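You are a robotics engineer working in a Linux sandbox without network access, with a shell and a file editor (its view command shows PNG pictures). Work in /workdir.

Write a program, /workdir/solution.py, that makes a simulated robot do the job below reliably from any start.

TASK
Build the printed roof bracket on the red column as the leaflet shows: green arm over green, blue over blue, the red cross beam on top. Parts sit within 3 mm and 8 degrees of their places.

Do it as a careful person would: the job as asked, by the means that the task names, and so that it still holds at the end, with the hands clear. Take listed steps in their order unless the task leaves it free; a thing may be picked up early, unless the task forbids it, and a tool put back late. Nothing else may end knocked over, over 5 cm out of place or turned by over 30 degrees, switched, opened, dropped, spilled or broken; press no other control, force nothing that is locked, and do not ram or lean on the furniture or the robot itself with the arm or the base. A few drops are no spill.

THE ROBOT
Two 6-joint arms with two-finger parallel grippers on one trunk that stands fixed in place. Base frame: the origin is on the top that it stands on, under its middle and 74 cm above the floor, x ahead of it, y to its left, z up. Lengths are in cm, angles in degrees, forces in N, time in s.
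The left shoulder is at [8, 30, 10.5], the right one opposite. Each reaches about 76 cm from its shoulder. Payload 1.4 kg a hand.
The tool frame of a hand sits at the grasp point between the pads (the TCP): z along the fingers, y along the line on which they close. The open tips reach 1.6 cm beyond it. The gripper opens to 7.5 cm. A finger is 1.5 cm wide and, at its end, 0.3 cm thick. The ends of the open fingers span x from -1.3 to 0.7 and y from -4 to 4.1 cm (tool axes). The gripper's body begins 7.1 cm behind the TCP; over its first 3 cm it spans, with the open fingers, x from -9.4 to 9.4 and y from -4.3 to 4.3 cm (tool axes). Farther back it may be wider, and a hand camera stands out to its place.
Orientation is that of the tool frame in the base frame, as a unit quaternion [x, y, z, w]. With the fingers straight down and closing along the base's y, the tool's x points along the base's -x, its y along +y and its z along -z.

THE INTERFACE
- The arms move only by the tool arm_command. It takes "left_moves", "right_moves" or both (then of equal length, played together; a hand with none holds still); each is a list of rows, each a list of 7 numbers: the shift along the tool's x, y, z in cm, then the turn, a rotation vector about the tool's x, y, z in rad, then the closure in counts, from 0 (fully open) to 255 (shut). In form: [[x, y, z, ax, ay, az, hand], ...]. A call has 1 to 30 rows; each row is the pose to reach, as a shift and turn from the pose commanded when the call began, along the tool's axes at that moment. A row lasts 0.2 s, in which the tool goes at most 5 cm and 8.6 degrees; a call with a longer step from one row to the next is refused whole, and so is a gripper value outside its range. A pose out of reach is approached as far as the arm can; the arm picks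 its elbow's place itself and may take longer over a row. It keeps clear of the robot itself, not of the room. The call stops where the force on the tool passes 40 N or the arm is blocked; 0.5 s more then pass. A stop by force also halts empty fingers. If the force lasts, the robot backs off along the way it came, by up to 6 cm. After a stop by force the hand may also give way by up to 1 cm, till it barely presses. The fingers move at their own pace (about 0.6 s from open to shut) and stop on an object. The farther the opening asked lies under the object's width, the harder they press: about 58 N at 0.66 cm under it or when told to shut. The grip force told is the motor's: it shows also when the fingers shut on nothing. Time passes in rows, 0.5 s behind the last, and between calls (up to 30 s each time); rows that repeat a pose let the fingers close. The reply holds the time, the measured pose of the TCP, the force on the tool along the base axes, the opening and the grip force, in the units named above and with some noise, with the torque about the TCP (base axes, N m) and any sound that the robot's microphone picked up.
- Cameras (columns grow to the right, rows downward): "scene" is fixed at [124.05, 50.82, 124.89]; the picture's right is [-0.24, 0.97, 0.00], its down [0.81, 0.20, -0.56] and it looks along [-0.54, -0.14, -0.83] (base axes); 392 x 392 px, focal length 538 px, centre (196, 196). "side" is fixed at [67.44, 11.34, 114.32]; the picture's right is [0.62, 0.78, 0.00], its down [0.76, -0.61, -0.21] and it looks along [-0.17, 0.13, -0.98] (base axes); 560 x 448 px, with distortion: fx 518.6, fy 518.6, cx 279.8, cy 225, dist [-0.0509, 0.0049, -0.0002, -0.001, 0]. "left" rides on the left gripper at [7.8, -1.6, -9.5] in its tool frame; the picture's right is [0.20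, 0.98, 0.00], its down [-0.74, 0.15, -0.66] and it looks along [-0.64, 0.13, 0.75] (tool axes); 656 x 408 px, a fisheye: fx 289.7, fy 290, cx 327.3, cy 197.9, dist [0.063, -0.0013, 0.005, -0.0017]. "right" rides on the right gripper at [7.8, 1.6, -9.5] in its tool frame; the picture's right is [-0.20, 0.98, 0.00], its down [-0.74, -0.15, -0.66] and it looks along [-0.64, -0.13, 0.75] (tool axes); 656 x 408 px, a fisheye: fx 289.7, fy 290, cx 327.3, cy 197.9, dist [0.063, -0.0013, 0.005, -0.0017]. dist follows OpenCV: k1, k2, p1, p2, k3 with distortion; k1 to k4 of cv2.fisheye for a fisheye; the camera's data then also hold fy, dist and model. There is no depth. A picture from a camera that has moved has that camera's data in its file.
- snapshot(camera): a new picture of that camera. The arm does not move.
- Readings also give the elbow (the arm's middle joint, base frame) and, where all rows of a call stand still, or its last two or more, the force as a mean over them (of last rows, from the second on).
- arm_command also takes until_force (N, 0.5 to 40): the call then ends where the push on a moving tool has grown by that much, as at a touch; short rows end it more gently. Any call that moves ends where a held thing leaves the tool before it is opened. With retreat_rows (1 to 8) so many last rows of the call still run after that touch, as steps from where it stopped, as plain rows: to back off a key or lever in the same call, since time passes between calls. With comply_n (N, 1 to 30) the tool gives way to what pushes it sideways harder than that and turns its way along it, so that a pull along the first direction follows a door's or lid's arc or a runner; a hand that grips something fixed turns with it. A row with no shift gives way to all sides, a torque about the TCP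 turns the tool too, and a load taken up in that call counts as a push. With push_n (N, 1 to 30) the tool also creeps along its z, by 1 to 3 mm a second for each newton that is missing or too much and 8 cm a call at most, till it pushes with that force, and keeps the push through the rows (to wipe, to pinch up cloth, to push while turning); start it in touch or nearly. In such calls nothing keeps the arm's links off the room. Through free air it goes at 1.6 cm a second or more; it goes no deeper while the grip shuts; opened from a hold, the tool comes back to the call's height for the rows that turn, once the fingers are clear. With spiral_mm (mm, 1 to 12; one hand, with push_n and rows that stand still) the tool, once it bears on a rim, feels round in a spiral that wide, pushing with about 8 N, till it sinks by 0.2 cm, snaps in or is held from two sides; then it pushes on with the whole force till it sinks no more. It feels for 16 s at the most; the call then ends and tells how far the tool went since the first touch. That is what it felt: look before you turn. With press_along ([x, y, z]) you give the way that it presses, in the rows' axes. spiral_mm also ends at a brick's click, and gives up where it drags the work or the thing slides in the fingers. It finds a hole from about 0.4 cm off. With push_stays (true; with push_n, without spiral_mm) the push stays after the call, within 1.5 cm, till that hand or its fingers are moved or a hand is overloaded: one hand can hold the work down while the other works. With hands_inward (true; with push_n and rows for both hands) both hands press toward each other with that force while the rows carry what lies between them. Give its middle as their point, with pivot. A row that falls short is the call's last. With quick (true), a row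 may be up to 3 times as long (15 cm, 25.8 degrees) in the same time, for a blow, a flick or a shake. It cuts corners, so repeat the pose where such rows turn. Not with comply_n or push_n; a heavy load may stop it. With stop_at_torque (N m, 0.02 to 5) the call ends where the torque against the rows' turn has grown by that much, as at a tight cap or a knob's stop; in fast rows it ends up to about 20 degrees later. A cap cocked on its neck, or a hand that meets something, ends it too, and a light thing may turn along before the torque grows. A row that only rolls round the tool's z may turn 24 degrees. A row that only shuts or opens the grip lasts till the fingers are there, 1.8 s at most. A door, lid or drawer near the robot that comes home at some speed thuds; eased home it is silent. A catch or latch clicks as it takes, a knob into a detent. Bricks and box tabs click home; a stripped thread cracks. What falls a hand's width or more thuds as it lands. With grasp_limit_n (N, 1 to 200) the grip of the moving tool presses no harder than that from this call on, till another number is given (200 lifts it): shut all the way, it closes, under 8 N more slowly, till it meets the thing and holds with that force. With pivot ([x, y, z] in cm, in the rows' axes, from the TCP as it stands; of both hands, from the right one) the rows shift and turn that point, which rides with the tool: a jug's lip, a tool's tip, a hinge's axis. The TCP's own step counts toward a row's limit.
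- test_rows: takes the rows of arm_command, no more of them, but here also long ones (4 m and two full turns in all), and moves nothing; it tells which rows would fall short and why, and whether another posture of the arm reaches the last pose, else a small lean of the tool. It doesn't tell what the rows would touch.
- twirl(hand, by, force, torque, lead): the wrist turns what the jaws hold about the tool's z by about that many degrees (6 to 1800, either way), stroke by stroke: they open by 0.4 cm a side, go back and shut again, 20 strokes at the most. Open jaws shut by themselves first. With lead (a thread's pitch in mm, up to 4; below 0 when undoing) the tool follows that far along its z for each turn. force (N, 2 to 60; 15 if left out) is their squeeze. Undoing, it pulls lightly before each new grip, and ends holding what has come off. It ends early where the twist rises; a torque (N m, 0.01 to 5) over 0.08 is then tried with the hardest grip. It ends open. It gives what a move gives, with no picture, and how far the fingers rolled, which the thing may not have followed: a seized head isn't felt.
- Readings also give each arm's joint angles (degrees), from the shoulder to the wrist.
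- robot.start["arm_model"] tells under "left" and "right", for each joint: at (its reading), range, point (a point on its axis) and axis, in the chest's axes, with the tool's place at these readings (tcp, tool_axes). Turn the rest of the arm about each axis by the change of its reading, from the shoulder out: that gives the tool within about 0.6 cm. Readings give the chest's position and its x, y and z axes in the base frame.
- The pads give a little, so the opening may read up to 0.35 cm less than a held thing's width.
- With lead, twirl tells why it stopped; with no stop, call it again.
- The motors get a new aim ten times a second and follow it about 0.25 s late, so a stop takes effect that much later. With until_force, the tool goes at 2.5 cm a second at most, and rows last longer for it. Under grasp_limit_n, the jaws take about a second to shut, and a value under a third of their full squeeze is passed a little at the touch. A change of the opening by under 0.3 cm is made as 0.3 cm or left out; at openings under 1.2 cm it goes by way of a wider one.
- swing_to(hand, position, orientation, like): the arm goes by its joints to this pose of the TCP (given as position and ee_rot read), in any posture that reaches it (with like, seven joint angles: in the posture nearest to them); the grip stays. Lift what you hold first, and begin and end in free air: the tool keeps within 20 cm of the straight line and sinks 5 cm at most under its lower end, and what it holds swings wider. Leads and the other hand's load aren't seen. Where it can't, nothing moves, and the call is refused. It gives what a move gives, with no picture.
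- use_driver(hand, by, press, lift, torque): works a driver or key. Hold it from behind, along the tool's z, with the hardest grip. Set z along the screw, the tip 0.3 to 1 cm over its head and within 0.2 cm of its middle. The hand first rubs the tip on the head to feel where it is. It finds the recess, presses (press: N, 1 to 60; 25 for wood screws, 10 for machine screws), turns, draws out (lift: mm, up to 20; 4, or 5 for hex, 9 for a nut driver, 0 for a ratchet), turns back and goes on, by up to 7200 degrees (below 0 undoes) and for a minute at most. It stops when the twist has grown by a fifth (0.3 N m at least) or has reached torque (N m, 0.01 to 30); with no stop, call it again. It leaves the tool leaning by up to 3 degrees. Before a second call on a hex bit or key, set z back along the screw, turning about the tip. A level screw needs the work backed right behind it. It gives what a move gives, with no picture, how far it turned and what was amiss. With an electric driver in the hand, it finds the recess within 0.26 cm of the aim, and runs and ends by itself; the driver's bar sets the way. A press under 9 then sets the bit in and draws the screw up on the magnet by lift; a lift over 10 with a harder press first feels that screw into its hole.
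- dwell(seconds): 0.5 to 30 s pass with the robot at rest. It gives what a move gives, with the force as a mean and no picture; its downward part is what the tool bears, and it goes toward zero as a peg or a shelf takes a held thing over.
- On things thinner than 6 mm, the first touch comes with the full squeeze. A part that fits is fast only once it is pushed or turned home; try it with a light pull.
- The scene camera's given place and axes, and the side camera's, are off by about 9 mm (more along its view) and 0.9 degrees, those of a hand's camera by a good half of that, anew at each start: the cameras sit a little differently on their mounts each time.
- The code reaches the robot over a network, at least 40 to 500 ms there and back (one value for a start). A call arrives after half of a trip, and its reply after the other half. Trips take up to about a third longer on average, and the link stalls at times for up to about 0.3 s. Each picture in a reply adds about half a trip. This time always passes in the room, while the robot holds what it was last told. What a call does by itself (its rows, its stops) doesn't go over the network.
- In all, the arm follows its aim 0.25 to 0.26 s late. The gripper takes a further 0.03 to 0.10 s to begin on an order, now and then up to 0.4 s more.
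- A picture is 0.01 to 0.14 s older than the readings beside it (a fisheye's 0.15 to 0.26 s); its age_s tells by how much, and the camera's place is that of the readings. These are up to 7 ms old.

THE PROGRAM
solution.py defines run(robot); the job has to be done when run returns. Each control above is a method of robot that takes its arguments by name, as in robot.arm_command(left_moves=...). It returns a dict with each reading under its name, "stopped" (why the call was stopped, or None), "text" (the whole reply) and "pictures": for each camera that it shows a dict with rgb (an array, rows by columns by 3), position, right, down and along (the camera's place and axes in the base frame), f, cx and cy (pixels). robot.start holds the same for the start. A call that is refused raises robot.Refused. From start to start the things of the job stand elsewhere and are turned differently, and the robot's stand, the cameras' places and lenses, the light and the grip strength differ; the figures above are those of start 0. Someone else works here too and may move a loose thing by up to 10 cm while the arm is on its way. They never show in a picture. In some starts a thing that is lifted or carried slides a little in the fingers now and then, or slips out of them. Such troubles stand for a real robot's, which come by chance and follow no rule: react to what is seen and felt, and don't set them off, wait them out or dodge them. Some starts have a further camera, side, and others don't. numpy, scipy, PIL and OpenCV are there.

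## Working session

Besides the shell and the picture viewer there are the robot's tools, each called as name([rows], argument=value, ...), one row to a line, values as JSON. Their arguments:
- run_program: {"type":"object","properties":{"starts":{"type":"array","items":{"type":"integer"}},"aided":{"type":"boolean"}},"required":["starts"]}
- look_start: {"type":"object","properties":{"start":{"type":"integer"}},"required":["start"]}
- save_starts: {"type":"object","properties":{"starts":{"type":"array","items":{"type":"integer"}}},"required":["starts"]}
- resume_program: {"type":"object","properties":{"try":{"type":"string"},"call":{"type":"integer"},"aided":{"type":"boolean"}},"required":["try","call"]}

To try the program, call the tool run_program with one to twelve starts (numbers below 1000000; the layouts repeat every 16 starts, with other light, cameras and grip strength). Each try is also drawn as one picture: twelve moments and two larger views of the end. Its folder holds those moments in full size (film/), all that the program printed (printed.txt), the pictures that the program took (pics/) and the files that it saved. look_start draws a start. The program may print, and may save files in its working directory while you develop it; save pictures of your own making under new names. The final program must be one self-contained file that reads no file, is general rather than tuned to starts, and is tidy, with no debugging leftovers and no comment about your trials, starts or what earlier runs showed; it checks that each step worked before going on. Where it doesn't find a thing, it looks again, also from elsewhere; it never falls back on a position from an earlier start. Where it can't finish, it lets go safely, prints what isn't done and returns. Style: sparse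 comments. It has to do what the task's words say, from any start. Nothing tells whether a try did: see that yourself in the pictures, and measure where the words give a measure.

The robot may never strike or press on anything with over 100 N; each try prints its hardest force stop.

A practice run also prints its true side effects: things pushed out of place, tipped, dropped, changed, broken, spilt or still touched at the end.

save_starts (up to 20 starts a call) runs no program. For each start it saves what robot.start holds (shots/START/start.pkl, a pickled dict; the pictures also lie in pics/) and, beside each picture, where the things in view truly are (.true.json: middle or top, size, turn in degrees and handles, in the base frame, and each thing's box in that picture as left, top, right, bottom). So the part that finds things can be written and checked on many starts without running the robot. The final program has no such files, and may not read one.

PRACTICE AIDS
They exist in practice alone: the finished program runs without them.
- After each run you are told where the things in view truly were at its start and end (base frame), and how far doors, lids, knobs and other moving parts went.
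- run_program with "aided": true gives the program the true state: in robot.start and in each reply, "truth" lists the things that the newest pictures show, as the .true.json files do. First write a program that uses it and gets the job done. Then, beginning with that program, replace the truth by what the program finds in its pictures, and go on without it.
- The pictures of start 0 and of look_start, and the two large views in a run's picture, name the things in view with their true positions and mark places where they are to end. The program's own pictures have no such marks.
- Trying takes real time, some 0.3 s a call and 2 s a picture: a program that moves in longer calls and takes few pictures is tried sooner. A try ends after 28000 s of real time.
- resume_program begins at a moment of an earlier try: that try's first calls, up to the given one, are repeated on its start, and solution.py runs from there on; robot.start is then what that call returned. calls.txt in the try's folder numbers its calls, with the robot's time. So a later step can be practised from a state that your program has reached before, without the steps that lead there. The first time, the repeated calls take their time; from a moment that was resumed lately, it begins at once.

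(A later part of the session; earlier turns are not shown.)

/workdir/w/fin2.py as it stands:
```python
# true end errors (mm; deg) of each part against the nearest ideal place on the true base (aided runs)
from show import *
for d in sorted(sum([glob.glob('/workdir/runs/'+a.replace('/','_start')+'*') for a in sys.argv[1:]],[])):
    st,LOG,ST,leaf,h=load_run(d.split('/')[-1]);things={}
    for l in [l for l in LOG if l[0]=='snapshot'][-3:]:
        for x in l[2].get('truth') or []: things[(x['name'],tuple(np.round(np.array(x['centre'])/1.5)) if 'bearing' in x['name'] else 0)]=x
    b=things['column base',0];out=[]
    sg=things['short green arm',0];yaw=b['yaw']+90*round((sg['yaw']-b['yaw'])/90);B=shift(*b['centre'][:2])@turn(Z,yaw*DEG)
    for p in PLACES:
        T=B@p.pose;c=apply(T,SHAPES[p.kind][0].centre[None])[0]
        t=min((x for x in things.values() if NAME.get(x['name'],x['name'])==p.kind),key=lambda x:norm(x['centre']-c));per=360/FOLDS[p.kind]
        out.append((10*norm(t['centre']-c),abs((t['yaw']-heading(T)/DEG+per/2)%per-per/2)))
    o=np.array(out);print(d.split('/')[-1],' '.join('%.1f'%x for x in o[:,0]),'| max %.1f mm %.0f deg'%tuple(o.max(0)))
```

run_program(starts=[59,63,67,73,75,79,70,68], aided=true)

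```text
start 59: the program ran to its end; ended at 1068 s after 536 calls; force stops 0; side effects: none; picture: runs/027_start59/film.png
truly, at the start (base frame, cm): column base middle [35.7, -30.5, 4.1], turned -38.0 degrees; cap block middle [15.6, -32.1, 1.5], turned 138.0 degrees; short green arm middle [42.7, -18.8, 1.6], turned -64.0 degrees; short blue arm middle [2.5, -17.8, 1.6], turned -141.0 degrees; bearing block middle [12.0, -15.4, 1.1], turned -142.0 degrees; bearing block middle [21.3, -40.6, 1.1], turned -120.0 degrees; bearing block middle [28.4, -39.5, 1.1], turned -43.0 degrees; bearing block middle [19.3, -20.0, 1.1], turned -79.0 degrees; long green arm middle [29.4, -5.7, 1.6], turned -41.0 degrees; long blue arm middle [22.6, -15.6, 1.6], turned -45.0 degrees; bearing block middle [30.7, -54.0, 1.1], turned 103.0 degrees; bearing block middle [42.6, -62.7, 1.1], turned 135.0 degrees; bearing block middle [25.2, -44.3, 1.1], turned 28.0 degrees; bearing block middle [47.1, -70.5, 1.1], turned -174.0 degrees; cross beam middle [51.6, -45.3, 1.0], turned 0.0 degrees; leaflet middle [49.0, -3.8, 13.3], turned -46.0 degrees
truly, at the end (base frame, cm): column base middle [35.7, -30.5, 4.1], turned -38.0 degrees; cap block middle [35.7, -30.5, 8.7], turned -38.0 degrees; short green arm middle [35.7, -30.4, 10.6], turned -128.0 degrees; short blue arm middle [35.6, -30.4, 10.6], turned 143.0 degrees; bearing block middle [32.7, -34.3, 12.5], turned 53.0 degrees; bearing block middle [28.7, -25.1, 16.0], turned 143.0 degrees; bearing block middle [39.5, -33.3, 12.5], turned 143.0 degrees; bearing block middle [38.6, -26.6, 12.5], turned -127.0 degrees; long green arm middle [35.7, -30.4, 14.1], turned 53.0 degrees; long blue arm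 middle [35.7, -30.4, 14.1], turned -37.0 degrees; bearing block middle [42.8, -35.7, 16.0], turned 143.0 degrees; bearing block middle [31.8, -27.5, 12.5], turned 143.0 degrees; bearing block middle [41.0, -23.4, 16.0], turned 53.0 degrees; bearing block middle [30.4, -37.4, 16.0], turned -127.0 degrees; cross beam middle [35.7, -30.4, 17.2], turned 53.0 degrees; leaflet middle [49.0, -3.8, 13.3], turned -46.0 degrees
right hand out of reach, approached as far as the arm can
the bracket stands
calls 536 looks 114 sim 1068 cpu 125 real 1595

start 63: the program ran to its end; ended at 1105 s after 710 calls; force stops 0; side effects: none; picture: runs/027_start63/film.png
truly, at the start (base frame, cm): column base middle [49.2, 29.6, 4.1], turned 38.0 degrees; cap block middle [24.5, 13.6, 1.5], turned -30.0 degrees; short green arm middle [34.1, -8.9, 1.6], turned -105.0 degrees; short blue arm middle [19.9, 3.1, 1.6], turned 172.0 degrees; bearing block middle [45.3, 2.9, 1.1], turned 39.0 degrees; bearing block middle [42.1, 8.7, 1.1], turned -38.0 degrees; bearing block middle [50.0, 7.7, 1.1], turned 151.0 degrees; bearing block middle [46.6, 13.6, 1.1], turned -173.0 degrees; long green arm middle [22.4, 27.5, 1.6], turned -125.0 degrees; long blue arm middle [37.3, 12.1, 1.6], turned -130.0 degrees; bearing block middle [42.7, 45.3, 1.1], turned -132.0 degrees; bearing block middle [67.3, 25.9, 1.1], turned -50.0 degrees; bearing block middle [64.3, 21.2, 1.1], turned -103.0 degrees; bearing block middle [71.3, 29.7, 1.1], turned -103.0 degrees; cross beam middle [67.4, 53.4, 1.0], turned -79.0 degrees; leaflet middle [28.2, 54.1, 13.3], turned 44.0 degrees
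truly, at the end (base frame, cm): column base middle [49.2, 29.6, 4.1], turned 38.0 degrees; cap block middle [49.2, 29.7, 8.7], turned 38.0 degrees; short green arm middle [49.2, 29.7, 10.6], turned 39.0 degrees; short blue arm middle [49.2, 29.7, 10.6], turned 128.0 degrees; bearing block middle [45.5, 26.7, 12.5], turned 39.0 degrees; bearing block middle [56.1, 35.2, 16.0], turned -142.0 degrees; bearing block middle [42.3, 24.2, 16.0], turned -141.0 degrees; bearing block middle [43.6, 36.6, 16.0], turned 129.0 degrees; long green arm middle [49.2, 29.7, 14.1], turned -141.0 degrees; long blue arm middle [49.1, 29.7, 14.1], turned 129.0 degrees; bearing block middle [53.0, 32.7, 12.5], turned -141.0 degrees; bearing block middle [54.6, 22.8, 16.0], turned -51.0 degrees; bearing block middle [52.2, 25.9, 12.5], turned -51.0 degrees; bearing block middle [46.2, 33.4, 12.5], turned 128.0 degrees; cross beam middle [49.1, 29.7, 17.2], turned -51.0 degrees; leaflet middle [28.2, 54.1, 13.3], turned 44.0 degrees
no room for the fingers at the block
the bracket stands
calls 710 looks 140 sim 1105 cpu 187 real 1769

start 67: the program ran to its end; ended at 922 s after 591 calls; force stops 0; side effects: none; picture: runs/027_start67/film.png
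truly, at the start (base frame, cm): column base middle [32.6, -34.5, 4.1], turned -47.0 degrees; cap block middle [-0.1, -12.4, 1.5], turned 157.0 degrees; short green arm middle [23.7, -0.2, 1.6], turned -146.0 degrees; short blue arm middle [18.1, -19.3, 1.6], turned -47.0 degrees; bearing block middle [24.1, -9.7, 1.1], turned -109.0 degrees; bearing block middle [18.6, -29.7, 1.1], turned -48.0 degrees; bearing block middle [21.1, -40.2, 1.1], turned 172.0 degrees; bearing block middle [24.9, -52.0, 1.1], turned -94.0 degrees; long green arm middle [36.1, -18.8, 1.6], turned -40.0 degrees; long blue arm middle [22.5, -17.3, 1.6], turned -44.0 degrees; bearing block middle [15.5, -35.1, 1.1], turned -132.0 degrees; bearing block middle [56.2, -70.0, 1.1], turned -151.0 degrees; bearing block middle [38.9, -60.8, 1.1], turned 108.0 degrees; bearing block middle [31.7, -55.2, 1.1], turned 79.0 degrees; cross beam middle [52.6, -47.3, 1.0], turned 9.0 degrees; leaflet middle [56.5, -10.9, 13.3], turned -43.0 degrees
truly, at the end (base frame, cm): column base middle [32.6, -34.5, 4.1], turned -47.0 degrees; cap block middle [32.7, -34.5, 8.7], turned 43.0 degrees; short green arm middle [32.6, -34.4, 10.6], turned -136.0 degrees; short blue arm middle [32.7, -34.5, 10.6], turned -46.0 degrees; bearing block middle [36.1, -31.1, 12.5], turned -136.0 degrees; bearing block middle [29.4, -31.0, 12.5], turned -46.0 degrees; bearing block middle [26.2, -40.5, 16.0], turned -136.0 degrees; bearing block middle [39.0, -28.3, 16.0], turned -136.0 degrees; long green arm middle [32.6, -34.4, 14.1], turned 44.0 degrees; long blue arm middle [32.6, -34.4, 14.1], turned -46.0 degrees; bearing block middle [29.2, -37.8, 12.5], turned -136.0 degrees; bearing block middle [26.5,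 -28.0, 16.0], turned -46.0 degrees; bearing block middle [36.0, -37.9, 12.5], turned 134.0 degrees; bearing block middle [38.7, -40.7, 16.0], turned 134.0 degrees; cross beam middle [32.6, -34.4, 17.2], turned 44.0 degrees; leaflet middle [56.5, -10.9, 13.3], turned -43.0 degrees
the block does not show where it was
the bracket stands
calls 591 looks 119 sim 922 cpu 123 real 1495

start 73: the program ran to its end; ended at 1240 s after 750 calls; force stops 0; side effects: none; picture: runs/027_start73/film.png
truly, at the start (base frame, cm): column base middle [48.1, 30.7, 4.1], turned 40.0 degrees; cap block middle [15.2, 6.0, 1.5], turned 108.0 degrees; short green arm middle [28.8, 31.0, 1.6], turned -130.0 degrees; short blue arm middle [16.2, 22.0, 1.6], turned -147.0 degrees; bearing block middle [50.5, 5.6, 1.1], turned -130.0 degrees; bearing block middle [26.7, -3.6, 1.1], turned -51.0 degrees; bearing block middle [43.9, -1.5, 1.1], turned -61.0 degrees; bearing block middle [37.4, -3.1, 1.1], turned -180.0 degrees; long green arm middle [25.8, 19.4, 1.6], turned 45.0 degrees; long blue arm middle [32.1, 9.8, 1.6], turned -171.0 degrees; bearing block middle [55.2, 19.6, 1.1], turned 9.0 degrees; bearing block middle [43.0, 15.8, 1.1], turned -132.0 degrees; bearing block middle [69.9, 25.9, 1.1], turned -162.0 degrees; bearing block middle [81.0, 38.5, 1.1], turned -174.0 degrees; cross beam middle [63.4, 50.3, 1.0], turned -28.0 degrees; leaflet middle [28.6, 54.3, 13.3], turned 50.0 degrees
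truly, at the end (base frame, cm): column base middle [48.1, 30.7, 4.1], turned 40.0 degrees; cap block middle [48.1, 30.7, 8.7], turned -141.0 degrees; short green arm middle [48.1, 30.8, 10.6], turned -141.0 degrees; short blue arm middle [48.1, 30.8, 10.6], turned 129.0 degrees; bearing block middle [53.6, 24.0, 16.0], turned -51.0 degrees; bearing block middle [44.3, 27.7, 12.5], turned 39.0 degrees; bearing block middle [54.9, 36.4, 16.0], turned -141.0 degrees; bearing block middle [51.1, 27.0, 12.5], turned 129.0 degrees; long green arm middle [48.1, 30.8, 14.1], turned 39.0 degrees; long blue arm middle [48.1, 30.8, 14.1], turned 129.0 degrees; bearing block middle [45.1, 34.5, 12.4], turned -51.0 degrees; bearing block middle [41.3, 25.2, 16.0], turned -141.0 degrees; bearing block middle [42.5, 37.6, 16.0], turned 129.0 degrees; bearing block middle [51.8, 33.8, 12.5], turned -140.0 degrees; cross beam middle [48.1, 30.7, 17.2], turned -51.0 degrees; leaflet middle [28.6, 54.3, 13.3], turned 50.0 degrees
the fingers did not get round the cross beam
the cross beam does not go in
the bracket stands
calls 750 looks 144 sim 1240 cpu 187 real 2066

start 75: the program ran to its end; ended at 863 s after 552 calls; force stops 0; side effects: none; picture: runs/027_start75/film.png
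truly, at the start (base frame, cm): column base middle [35.7, -30.5, 4.1], turned -38.0 degrees; cap block middle [15.6, -32.1, 1.5], turned 138.0 degrees; short green arm middle [42.7, -18.8, 1.6], turned -64.0 degrees; short blue arm middle [2.5, -17.8, 1.6], turned -141.0 degrees; bearing block middle [12.0, -15.4, 1.1], turned -142.0 degrees; bearing block middle [21.3, -40.6, 1.1], turned -120.0 degrees; bearing block middle [28.4, -39.5, 1.1], turned -43.0 degrees; bearing block middle [19.3, -20.0, 1.1], turned -79.0 degrees; long green arm middle [29.4, -5.7, 1.6], turned -41.0 degrees; long blue arm middle [22.6, -15.6, 1.6], turned -45.0 degrees; bearing block middle [30.7, -54.0, 1.1], turned 103.0 degrees; bearing block middle [42.6, -62.7, 1.1], turned 135.0 degrees; bearing block middle [25.2, -44.3, 1.1], turned 28.0 degrees; bearing block middle [47.1, -70.5, 1.1], turned -174.0 degrees; cross beam middle [51.6, -45.3, 1.0], turned 0.0 degrees; leaflet middle [49.0, -3.8, 13.3], turned -46.0 degrees
truly, at the end (base frame, cm): column base middle [35.7, -30.5, 4.1], turned -38.0 degrees; cap block middle [35.7, -30.5, 8.7], turned 52.0 degrees; short green arm middle [35.7, -30.5, 10.6], turned -128.0 degrees; short blue arm middle [35.7, -30.5, 10.6], turned 142.0 degrees; bearing block middle [42.7, -35.9, 16.0], turned 142.0 degrees; bearing block middle [28.8, -25.1, 16.0], turned 142.0 degrees; bearing block middle [39.5, -33.4, 12.5], turned 142.0 degrees; bearing block middle [32.8, -34.3, 12.5], turned -128.0 degrees; long green arm middle [35.8, -30.5, 14.1], turned -128.0 degrees; long blue arm middle [35.8, -30.5, 14.1], turned -38.0 degrees; bearing block middle [32.0, -27.5, 12.5], turned 142.0 degrees; bearing block middle [38.7, -26.7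, 12.5], turned -128.0 degrees; bearing block middle [41.2, -23.5, 16.0], turned 52.0 degrees; bearing block middle [30.4, -37.5, 16.0], turned -128.0 degrees; cross beam middle [35.7, -30.5, 17.2], turned 52.0 degrees; leaflet middle [49.0, -3.8, 13.3], turned -46.0 degrees
right hand out of reach, approached as far as the arm can
right hand out of reach, approached as far as the arm can
the block does not go in
the bracket stands
calls 552 looks 115 sim 863 cpu 130 real 1434

start 79: the program ran to its end; ended at 1309 s after 653 calls; force stops 0; side effects: none; picture: runs/027_start79/film.png
truly, at the start (base frame, cm): column base middle [49.2, 29.6, 4.1], turned 38.0 degrees; cap block middle [24.5, 13.6, 1.5], turned -30.0 degrees; short green arm middle [34.1, -8.9, 1.6], turned -105.0 degrees; short blue arm middle [19.9, 3.1, 1.6], turned 172.0 degrees; bearing block middle [45.3, 2.9, 1.1], turned 39.0 degrees; bearing block middle [42.1, 8.7, 1.1], turned -38.0 degrees; bearing block middle [50.0, 7.7, 1.1], turned 151.0 degrees; bearing block middle [46.6, 13.6, 1.1], turned -173.0 degrees; long green arm middle [22.4, 27.5, 1.6], turned -125.0 degrees; long blue arm middle [37.3, 12.1, 1.6], turned -130.0 degrees; bearing block middle [42.7, 45.3, 1.1], turned -132.0 degrees; bearing block middle [67.3, 25.9, 1.1], turned -50.0 degrees; bearing block middle [64.3, 21.2, 1.1], turned -103.0 degrees; bearing block middle [71.3, 29.7, 1.1], turned -103.0 degrees; cross beam middle [67.4, 53.4, 1.0], turned -79.0 degrees; leaflet middle [28.2, 54.1, 13.3], turned 44.0 degrees
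truly, at the end (base frame, cm): column base middle [49.2, 29.6, 4.1], turned 38.0 degrees; cap block middle [49.1, 29.6, 8.7], turned 38.0 degrees; short green arm middle [49.2, 29.6, 10.6], turned 38.0 degrees; short blue arm middle [49.2, 29.6, 10.6], turned 128.0 degrees; bearing block middle [53.0, 32.6, 12.5], turned 38.0 degrees; bearing block middle [56.1, 35.0, 16.0], turned -142.0 degrees; bearing block middle [42.3, 24.1, 16.0], turned -142.0 degrees; bearing block middle [43.8, 36.4, 16.0], turned 129.0 degrees; long green arm middle [49.2, 29.6, 14.1], turned -142.0 degrees; long blue arm middle [49.2, 29.5, 14.1], turned 129.0 degrees; bearing block middle [46.2, 33.3, 12.5], turned 128.0 degrees; bearing block middle [54.7, 22.6, 16.0], turned -52.0 degrees; bearing block middle [52.2, 25.8, 12.5], turned -51.0 degrees; bearing block middle [45.5, 26.6, 12.5], turned -142.0 degrees; cross beam middle [49.2, 29.6, 17.2], turned -52.0 degrees; leaflet middle [28.2, 54.1, 13.3], turned 44.0 degrees
the block does not go in
the bracket stands
calls 653 looks 126 sim 1309 cpu 136 real 2025

start 70: the program ran to its end; ended at 1138 s after 704 calls; force stops 0; side effects: none; picture: runs/027_start70/film.png
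truly, at the start (base frame, cm): column base middle [44.9, 39.4, 4.1], turned 23.0 degrees; cap block middle [18.8, -0.9, 1.5], turned 164.0 degrees; short green arm middle [33.1, 17.9, 1.6], turned 36.0 degrees; short blue arm middle [34.0, 10.4, 1.6], turned -142.0 degrees; bearing block middle [43.9, 12.4, 1.1], turned 46.0 degrees; bearing block middle [62.3, 22.1, 1.1], turned 17.0 degrees; bearing block middle [51.0, 19.9, 1.1], turned -152.0 degrees; bearing block middle [33.6, 31.6, 1.1], turned 60.0 degrees; long green arm middle [16.4, 24.0, 1.6], turned -145.0 degrees; long blue arm middle [26.8, 19.2, 1.6], turned 40.0 degrees; bearing block middle [63.4, 31.6, 1.1], turned 39.0 degrees; bearing block middle [64.0, 41.0, 1.1], turned 103.0 degrees; bearing block middle [70.9, 34.2, 1.1], turned 105.0 degrees; bearing block middle [54.5, 29.1, 1.1], turned 177.0 degrees; cross beam middle [71.9, 61.2, 1.0], turned 27.0 degrees; leaflet middle [26.5, 60.6, 13.3], turned 51.0 degrees
truly, at the end (base frame, cm): column base middle [44.9, 39.4, 4.1], turned 23.0 degrees; cap block middle [44.9, 39.4, 8.7], turned -67.0 degrees; short green arm middle [44.9, 39.4, 10.6], turned 23.0 degrees; short blue arm middle [44.9, 39.4, 10.6], turned 113.0 degrees; bearing block middle [46.7, 35.0, 12.5], turned -67.0 degrees; bearing block middle [36.7, 36.0, 16.0], turned 23.0 degrees; bearing block middle [40.5, 37.6, 12.5], turned -157.0 degrees; bearing block middle [52.9, 42.9, 16.0], turned 24.0 degrees; long green arm middle [44.8, 39.5, 14.1], turned -157.0 degrees; long blue arm middle [44.8, 39.5, 14.1], turned -67.0 degrees; bearing block middle [48.3, 31.4, 16.0], turned -66.0 degrees; bearing block middle [42.9, 43.8, 12.4], turned 113.0 degrees; bearing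 block middle [41.3, 47.6, 16.0], turned 114.0 degrees; bearing block middle [49.3, 41.3, 12.5], turned -157.0 degrees; cross beam middle [44.8, 39.5, 17.2], turned 24.0 degrees; leaflet middle [26.5, 60.6, 13.3], turned 51.0 degrees
the block does not show where it was
the block does not go in
the bracket stands
calls 704 looks 141 sim 1138 cpu 131 real 1789

start 68: the program ran to its end; ended at 1331 s after 783 calls; force stops 0; side effects: none; picture: runs/027_start68/film.png
truly, at the start (base frame, cm): column base middle [45.1, 35.8, 4.1], turned 43.0 degrees; cap block middle [25.7, 10.1, 1.5], turned 120.0 degrees; short green arm middle [56.0, 19.0, 1.6], turned -100.0 degrees; short blue arm middle [41.7, 18.6, 1.6], turned 15.0 degrees; bearing block middle [30.3, 3.8, 1.1], turned -95.0 degrees; bearing block middle [27.3, -5.3, 1.1], turned 106.0 degrees; bearing block middle [38.3, 27.2, 1.1], turned -38.0 degrees; bearing block middle [47.1, 10.9, 1.1], turned -141.0 degrees; long green arm middle [26.3, 35.8, 1.6], turned 53.0 degrees; long blue arm middle [25.7, 20.3, 1.6], turned 40.0 degrees; bearing block middle [75.3, 41.8, 1.1], turned -130.0 degrees; bearing block middle [56.1, 29.7, 1.1], turned -28.0 degrees; bearing block middle [68.3, 30.8, 1.1], turned -147.0 degrees; bearing block middle [75.3, 52.5, 1.1], turned 164.0 degrees; cross beam middle [60.7, 53.3, 1.0], turned 94.0 degrees; leaflet middle [27.7, 62.0, 13.3], turned 50.0 degrees
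truly, at the end (base frame, cm): column base middle [45.1, 35.8, 4.1], turned 43.0 degrees; cap block middle [45.2, 35.8, 8.7], turned 133.0 degrees; short green arm middle [45.2, 35.9, 10.6], turned -137.0 degrees; short blue arm middle [45.2, 35.8, 10.6], turned -47.0 degrees; bearing block middle [41.9, 39.3, 12.5], turned 133.0 degrees; bearing block middle [51.7, 41.9, 16.0], turned 43.0 degrees; bearing block middle [51.2, 29.4, 16.0], turned -47.0 degrees; bearing block middle [39.2, 42.3, 16.0], turned 133.0 degrees; long green arm middle [45.2, 35.9, 14.1], turned 43.0 degrees; long blue arm middle [45.2, 35.9, 14.1], turned -47.0 degrees; bearing block middle [41.7, 32.6, 12.5], turned -137.0 degrees; bearing block middle [48.7, 39.1, 12.5], turned 43.0 degrees; bearing block middle [48.5, 32.3, 12.5], turned 133.0 degrees; bearing block middle [38.8, 29.9, 16.0], turned -137.0 degrees; cross beam middle [45.2, 35.9, 17.2], turned -47.0 degrees; leaflet middle [27.7, 62.0, 13.3], turned 50.0 degrees
no room for the fingers at the short green arm
no room for the fingers at the block
the bracket stands
calls 783 looks 158 sim 1331 cpu 211 real 2024
```

```bash
cd /workdir/w; python fin2.py 027; cat ev.sh; for s in 59 63 67 73 75 79 70 68; do echo "== $s"; grep -h "SETBACK\|WIGGLE\|STOPPED\|AUDIT\|SEARCH\|GONE\|REFUSED" ../runs/027_start$s/dev.txt | cut -c1-130; done
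```

```text
027_start59 0.0 1.1 1.5 0.7 1.6 1.4 1.4 1.1 1.1 1.3 2.8 2.1 0.8 1.0 | max 2.8 mm 1 deg
027_start63 1.0 1.1 1.1 1.5 0.7 1.1 1.1 1.1 1.5 1.9 2.0 0.6 1.4 1.4 | max 2.0 mm 1 deg
027_start67 1.0 1.1 1.1 1.2 1.8 1.4 0.9 1.1 1.1 0.6 2.6 2.1 1.3 1.0 | max 2.6 mm 1 deg
027_start68 1.0 1.5 1.1 1.4 1.4 1.1 0.9 1.5 1.5 1.8 1.2 2.0 1.3 1.4 | max 2.0 mm 0 deg
027_start70 0.0 0.5 0.5 0.6 1.4 0.9 0.9 1.5 1.5 1.3 2.0 1.2 1.2 1.4 | max 2.0 mm 1 deg
027_start73 0.0 1.1 1.1 1.6 1.0 0.6 1.6 1.1 1.1 1.7 1.7 0.9 1.8 0.0 | max 1.8 mm 1 deg
027_start75 0.0 0.5 0.5 0.8 0.8 0.7 1.1 1.1 1.1 1.4 0.8 1.2 0.6 0.0 | max 1.4 mm 0 deg
027_start79 1.0 0.5 0.5 0.7 1.1 1.1 0.7 0.5 1.1 0.6 1.4 1.0 1.2 0.0 | max 1.4 mm 1 deg
# ev.sh run/start [from to] : main events
f=/workdir/runs/${1/\//_start}/dev.txt
grep -v "glide\|travel\|home\|gap\|tipped 0\|  look n=[0-9]* [^h]\|look n=[0-9]* $" $f | awk -v a=${2:-0} -v b=${3:-99999} '$1>=a && $1<=b && $1+0==$1' | sed 's/  */ /g' | cut -c1-${4:-130} | awk '{k=$0;sub(/^ ?[0-9]+ [0-9.]+/,"",k)} k!=p{print} {p=k}'
== 59
  31   79.2 SEARCH ['short blue arm']
 130  296.5 SETBACK right hand out of reach, approached as far as the arm can
 139  316.8 AUDIT
 535 1062.3 AUDIT
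== 63
  63  114.6 SETBACK no room for the fingers at the block
 709 1100.7 AUDIT
== 67
  86  165.7 SETBACK the block does not show where it was
  87  168.7 SEARCH ['block']
 590  919.3 AUDIT
== 73
 210  420.5 SETBACK the fingers did not get round the cross beam
 473  820.4 WIGGLE block [-0.1 -0.0 1.8 0.0 0.0 0.0]
 712 1181.8 WIGGLE cross beam [3.7 2.4 1.5 0.0 0.0 0.0]
 715 1190.2 WIGGLE cross beam [3.5 2.2 5.6 0.0 0.0 0.0]
 715 1190.2 SETBACK the cross beam does not go in
 737 1219.4 WIGGLE cross beam [0.0 0.8 1.8 0.0 0.0 0.0]
 749 1236.2 AUDIT
== 75
  31   67.4 SEARCH ['short blue arm']
  70  145.8 SETBACK right hand out of reach, approached as far as the arm can
 139  257.6 SETBACK right hand out of reach, approached as far as the arm can
 262  441.8 WIGGLE block [-0.1 -0.2 -1.2 0.0 0.0 0.0]
 491  772.8 WIGGLE block [0.6 -0.1 -0.7 0.0 0.0 0.0]
 492  772.8 SETBACK the block does not go in
 509  797.8 WIGGLE block [0.0 -0.8 -1.6 0.0 0.0 0.0]
 551  859.9 AUDIT
== 79
 353  727.8 WIGGLE block [-1.5 1.4 -0.2 0.0 0.0 0.0]
 354  727.8 SETBACK the block does not go in
 471  952.5 WIGGLE long blue arm [-0.2 -1.1 0.2 0.0 0.0 0.0]
 652 1304.0 AUDIT
== 70
 334  573.2 SETBACK the block does not show where it was
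 335  576.2 SEARCH ['block']
 412  703.9 WIGGLE block [0.3 -0.5 -0.2 0.0 0.0 0.0]
 558  917.4 WIGGLE block [2.5 -0.6 1.1 0.0 0.0 0.0]
 559  917.4 SETBACK the block does not go in
 703 1135.0 AUDIT
== 68
 340  659.2 SETBACK no room for the fingers at the short green arm
 699 1203.3 SETBACK no room for the fingers at the block
 782 1325.6 AUDIT
```

```bash
cd /workdir/w && cat fin2.py; for s in 59 67 63; do echo "== $s"; grep -h "END\|PLACED" ../runs/027_start$s/dev.txt | cut -c13-110; done
```

```text
# true end errors (mm; deg) of each part against the nearest ideal place on the true base (aided runs)
from show import *
for d in sorted(sum([glob.glob('/workdir/runs/'+a.replace('/','_start')+'*') for a in sys.argv[1:]],[])):
    st,LOG,ST,leaf,h=load_run(d.split('/')[-1]);things={}
    for l in [l for l in LOG if l[0]=='snapshot'][-3:]:
        for x in l[2].get('truth') or []: things[(x['name'],tuple(np.round(np.array(x['centre'])/1.5)) if 'bearing' in x['name'] else 0)]=x
    b=things['column base',0];out=[]
    sg=things['short green arm',0];yaw=b['yaw']+90*round((sg['yaw']-b['yaw'])/90);B=shift(*b['centre'][:2])@turn(Z,yaw*DEG)
    for p in PLACES:
        T=B@p.pose;c=apply(T,SHAPES[p.kind][0].centre[None])[0]
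        t=min((x for x in things.values() if NAME.get(x['name'],x['name'])==p.kind),key=lambda x:norm(x['centre']-c));per=360/FOLDS[p.kind]
        out.append((10*norm(t['centre']-c),abs((t['yaw']-heading(T)/DEG+per/2)%per-per/2)))
    o=np.array(out);print(d.split('/')[-1],' '.join('%.1f'%x for x in o[:,0]),'| max %.1f mm %.0f deg'%tuple(o.max(0)))
== 59
PLACED 0 cap [-0.5 0.0 0.2 0.1 0.1 0.2] goal [0.0 0.0 0.0 0.0 -0.0 0.0] (1.0, 121)
PLACED 1 short green arm [-1.0 0.3 0.1 -0.1 -0.3 0.4] goal [-0.5 0.2 0.1 -0.0 0.0 0.3] (0.96470588
PLACED 2 short blue arm [0.7 -0.2 0.3 0.1 0.1 0.3] goal [0.4 -0.5 0.4 -0.0 0.0 0.2] (1.0, 75)
PLACED 6 block [-0.8 1.0 0.4 -0.2 0.1 0.2] goal [-0.8 0.8 0.4 0.0 0.0 0.5] (1.0, 65)
PLACED 3 block [0.4 0.1 0.6 -0.0 -0.1 -0.0] goal [0.5 0.3 0.5 -0.0 -0.0 -0.2] (0.9402985074626866,
PLACED 5 block [0.1 -0.8 0.6 0.2 0.1 -0.3] goal [-0.2 -1.1 0.6 -0.0 -0.0 -0.4] (1.0, 63)
PLACED 4 block [1.0 0.2 0.6 0.2 0.1 0.4] goal [1.1 0.6 0.6 -0.0 -0.0 0.6] (1.0, 58)
PLACED 7 long green arm [0.3 0.4 0.8 -0.7 -0.1 0.1] goal [-0.1 0.7 0.7 -0.0 -0.0 0.3] (0.977777777
PLACED 8 long blue arm [1.2 -0.9 0.6 0.2 0.2 0.3] goal [0.9 -1.2 0.6 -0.0 -0.0 0.3] (1.0, 87)
PLACED 12 block [0.1 1.3 0.3 -0.4 0.1 0.1] goal [-0.4 1.4 0.4 -0.0 -0.0 0.1] (1.0, 54)
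PLACED 9 block [2.0 0.8 0.5 -0.3 -0.1 0.3] goal [1.5 1.5 0.6 0.0 0.0 0.4] (0.9855072463768116, 69)
PLACED 11 block [-1.3 0.3 0.3 0.2 -0.0 0.5] goal [-1.2 -0.0 0.4 -0.0 -0.0 0.5] (1.0, 69)
PLACED 10 block [0.2 -0.3 0.5 0.4 0.0 0.4] goal [0.3 -0.7 0.4 0.0 0.0 0.3] (1.0, 68)
PLACED 13 cross beam [0.5 0.4 0.4 0.0 -0.0 0.2] goal [0.9 0.4 0.4 0.0 0.0 0.4] (1.0, 250)
END 0 cap [0.4 0.3 0.2 -0.3 0.0 0.1]
END 1 short green arm [0.4 0.6 0.2 -0.6 -0.1 0.1]
END 2 short blue arm [0.5 -0.5 0.2 -0.0 0.4 0.2]
END 3 block [-0.2 1.3 0.2 -0.7 0.0 1.1]
END 4 block [0.8 -0.7 -0.2 -0.3 0.4 0.3]
END 5 block [0.0 0.2 0.1 1.0 0.2 -0.5]
END 6 block [-0.1 1.1 0.5 0.0 -0.3 0.3]
END 7 long green arm [0.9 0.4 0.3 -0.6 -0.2 0.6]
END 8 long blue arm [0.0 -1.3 0.3 -0.2 0.3 0.3]
END 9 block [0.8 1.2 0.7 -0.3 -0.1 0.3]
END 10 block [0.1 -0.4 -0.1 -0.4 0.4 0.6]
END 11 block [-1.0 0.6 0.3 0.6 0.2 0.4]
END 12 block [-0.0 1.4 0.6 0.3 -0.1 0.6]
END 13 cross beam [0.4 0.6 0.5 -0.0 -0.1 0.5]
== 67
PLACED 0 cap [0.3 0.1 0.2 -0.1 -0.0 -0.1] goal [-0.0 -0.0 0.0 0.0 0.0 -0.0] (0.967479674796748, 12
PLACED 1 short green arm [0.5 -0.2 0.6 -0.4 -0.3 0.8] goal [0.2 0.1 0.5 -0.0 -0.0 0.0] (0.97183098
PLACED 2 short blue arm [0.1 -0.3 0.5 0.3 0.1 -0.1] goal [0.6 -0.6 0.5 -0.0 -0.0 -0.1] (1.0, 80)
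PLACED 6 block [-1.3 0.2 0.5 -0.5 0.1 -0.5] goal [-0.5 0.1 0.5 -0.0 -0.0 0.0] (1.0, 71)
PLACED 3 block [0.4 0.4 0.4 -0.5 0.2 -0.4] goal [0.7 0.5 0.4 -0.0 0.0 -0.2] (0.9154929577464789, 7
PLACED 5 block [0.3 -1.1 0.3 0.4 -0.1 -0.4] goal [0.1 -0.8 0.3 0.0 -0.0 -0.3] (0.9571428571428572,
PLACED 4 block [0.6 -0.9 0.5 0.3 -0.1 -0.5] goal [0.8 -0.7 0.6 0.0 -0.0 -0.4] (1.0, 68)
PLACED 7 long green arm [0.4 0.5 0.6 -0.8 -0.1 -0.1] goal [0.3 0.8 0.7 0.0 -0.0 -0.1] (0.990740740
PLACED 8 long blue arm [0.8 -0.3 0.6 0.0 0.1 -0.0] goal [0.8 -0.7 0.6 0.0 -0.0 -0.0] (1.0, 83)
PLACED 12 block [-0.4 0.8 0.6 -0.2 0.0 -0.4] goal [-0.5 0.4 0.6 0.0 -0.0 0.0] (0.9868421052631579,
PLACED 9 block [1.1 0.8 0.5 -0.5 0.2 -0.3] goal [1.2 1.2 0.5 0.0 0.0 0.3] (1.0, 64)
PLACED 11 block [0.1 -0.0 0.4 0.5 0.2 0.6] goal [-0.2 -0.4 0.4 0.0 -0.0 0.3] (1.0, 72)
PLACED 10 block [1.1 0.3 0.5 0.3 0.0 0.3] goal [1.2 0.4 0.5 0.0 -0.0 0.4] (1.0, 77)
PLACED 13 cross beam [0.6 0.6 0.6 -0.0 -0.1 0.4] goal [0.4 0.9 0.5 0.0 0.0 0.4] (0.991266375545851
END 0 cap [0.5 0.3 0.2 -0.2 -0.0 -0.0]
END 1 short green arm [-0.2 0.7 0.2 -0.4 0.0 0.8]
END 2 short blue arm [0.2 -0.2 0.3 0.0 -0.1 0.2]
END 3 block [-0.1 1.3 0.2 -0.5 0.0 0.7]
END 4 block [0.3 -0.1 0.5 0.1 -0.2 0.4]
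END 5 block [-0.0 0.2 0.4 0.9 -0.0 0.3]
END 6 block [-0.1 1.0 0.2 0.0 0.1 0.6]
END 7 long green arm [0.2 0.6 0.3 -0.4 -0.1 0.6]
END 8 long blue arm [0.9 -0.6 0.3 -0.0 -0.1 0.4]
END 9 block [1.0 1.3 0.5 -0.2 -0.0 0.7]
END 10 block [1.1 -0.0 0.2 -0.0 0.1 0.4]
END 11 block [0.0 -0.1 0.4 0.3 0.1 0.2]
END 12 block [-0.9 1.4 0.0 0.2 0.3 0.3]
END 13 cross beam [0.7 0.7 0.5 0.1 -0.0 0.4]
== 63
PLACED 0 cap [0.1 0.2 0.2 0.0 -0.1 0.1] goal [-0.0 -0.0 0.0 0.0 -0.0 0.0] (0.9851851851851852, 135
PLACED 1 short green arm [0.7 0.1 0.2 0.8 -0.3 0.4] goal [0.0 -0.1 0.3 0.0 0.0 0.4] (0.96296296296
PLACED 2 short blue arm [0.3 -0.8 0.5 -0.3 -0.2 0.5] goal [0.3 -0.6 0.5 -0.0 -0.0 0.6] (1.0, 68)
PLACED 3 block [0.8 0.4 0.3 0.5 -0.0 0.8] goal [0.1 0.7 0.4 0.0 -0.0 0.5] (0.9016393442622951, 61)
PLACED 6 block [-0.3 1.5 0.5 0.2 0.0 0.2] goal [-0.5 1.3 0.5 -0.0 0.0 0.7] (0.9577464788732394, 71
PLACED 4 block [0.3 -0.8 0.5 -0.4 0.0 1.0] goal [0.1 -0.9 0.6 0.0 -0.0 -0.1] (1.0, 57)
PLACED 5 block [-1.1 -0.2 0.6 -0.3 -0.2 0.4] goal [-1.0 -0.1 0.7 -0.0 -0.0 0.3] (1.0, 66)
PLACED 7 long green arm [1.8 1.0 0.6 0.4 0.1 0.2] goal [0.7 -0.0 0.5 0.0 -0.0 0.2] (0.971014492753
PLACED 8 long blue arm [1.0 -0.6 0.3 -0.2 -0.8 0.5] goal [0.7 -0.6 0.5 0.0 0.0 0.4] (0.9, 60)
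PLACED 9 block [1.0 1.9 0.5 0.3 -0.1 0.4] goal [0.4 2.0 0.5 0.0 -0.0 0.9] (1.0, 68)
PLACED 12 block [-0.6 2.7 0.3 0.4 0.2 0.2] goal [-0.6 2.4 0.3 -0.0 0.0 1.4] (0.9577464788732394, 7
PLACED 10 block [1.2 1.6 0.5 -0.4 -0.1 1.7] goal [0.1 1.4 0.6 -0.0 0.0 1.3] (0.9302325581395349, 4
PLACED 11 block [-0.3 -0.2 0.4 -0.2 -0.1 -0.1] goal [-0.4 0.1 0.4 0.0 0.0 0.5] (1.0, 55)
PLACED 13 cross beam [0.4 0.8 0.2 0.0 -0.0 0.6] goal [0.4 0.8 0.3 0.0 -0.0 0.6] (0.991701244813278
END 0 cap [0.4 0.1 0.1 -0.2 -0.0 0.1]
END 1 short green arm [1.0 0.1 0.3 -0.2 0.2 0.5]
END 2 short blue arm [-0.4 -0.7 0.3 -0.2 0.0 0.4]
END 3 block [1.5 0.4 0.1 -0.3 0.3 0.6]
END 4 block [-0.8 -0.2 0.3 -0.5 0.1 0.2]
END 5 block [-0.7 0.3 0.6 0.3 -0.1 0.4]
END 6 block [0.2 1.2 0.3 0.2 -0.0 0.8]
END 7 long green arm [0.4 0.5 0.5 -0.2 -0.1 0.8]
END 8 long blue arm [0.3 -0.3 0.4 -0.2 0.0 0.4]
END 9 block [1.1 1.2 0.5 -0.3 -0.0 0.4]
END 10 block [0.6 0.7 0.3 -0.3 0.1 0.6]
END 11 block [-0.4 0.5 0.4 0.2 0.0 0.3]
END 12 block [-0.9 0.8 0.4 0.1 0.0 0.5]
END 13 cross beam [-0.5 0.6 0.5 -0.0 0.0 0.5]
```

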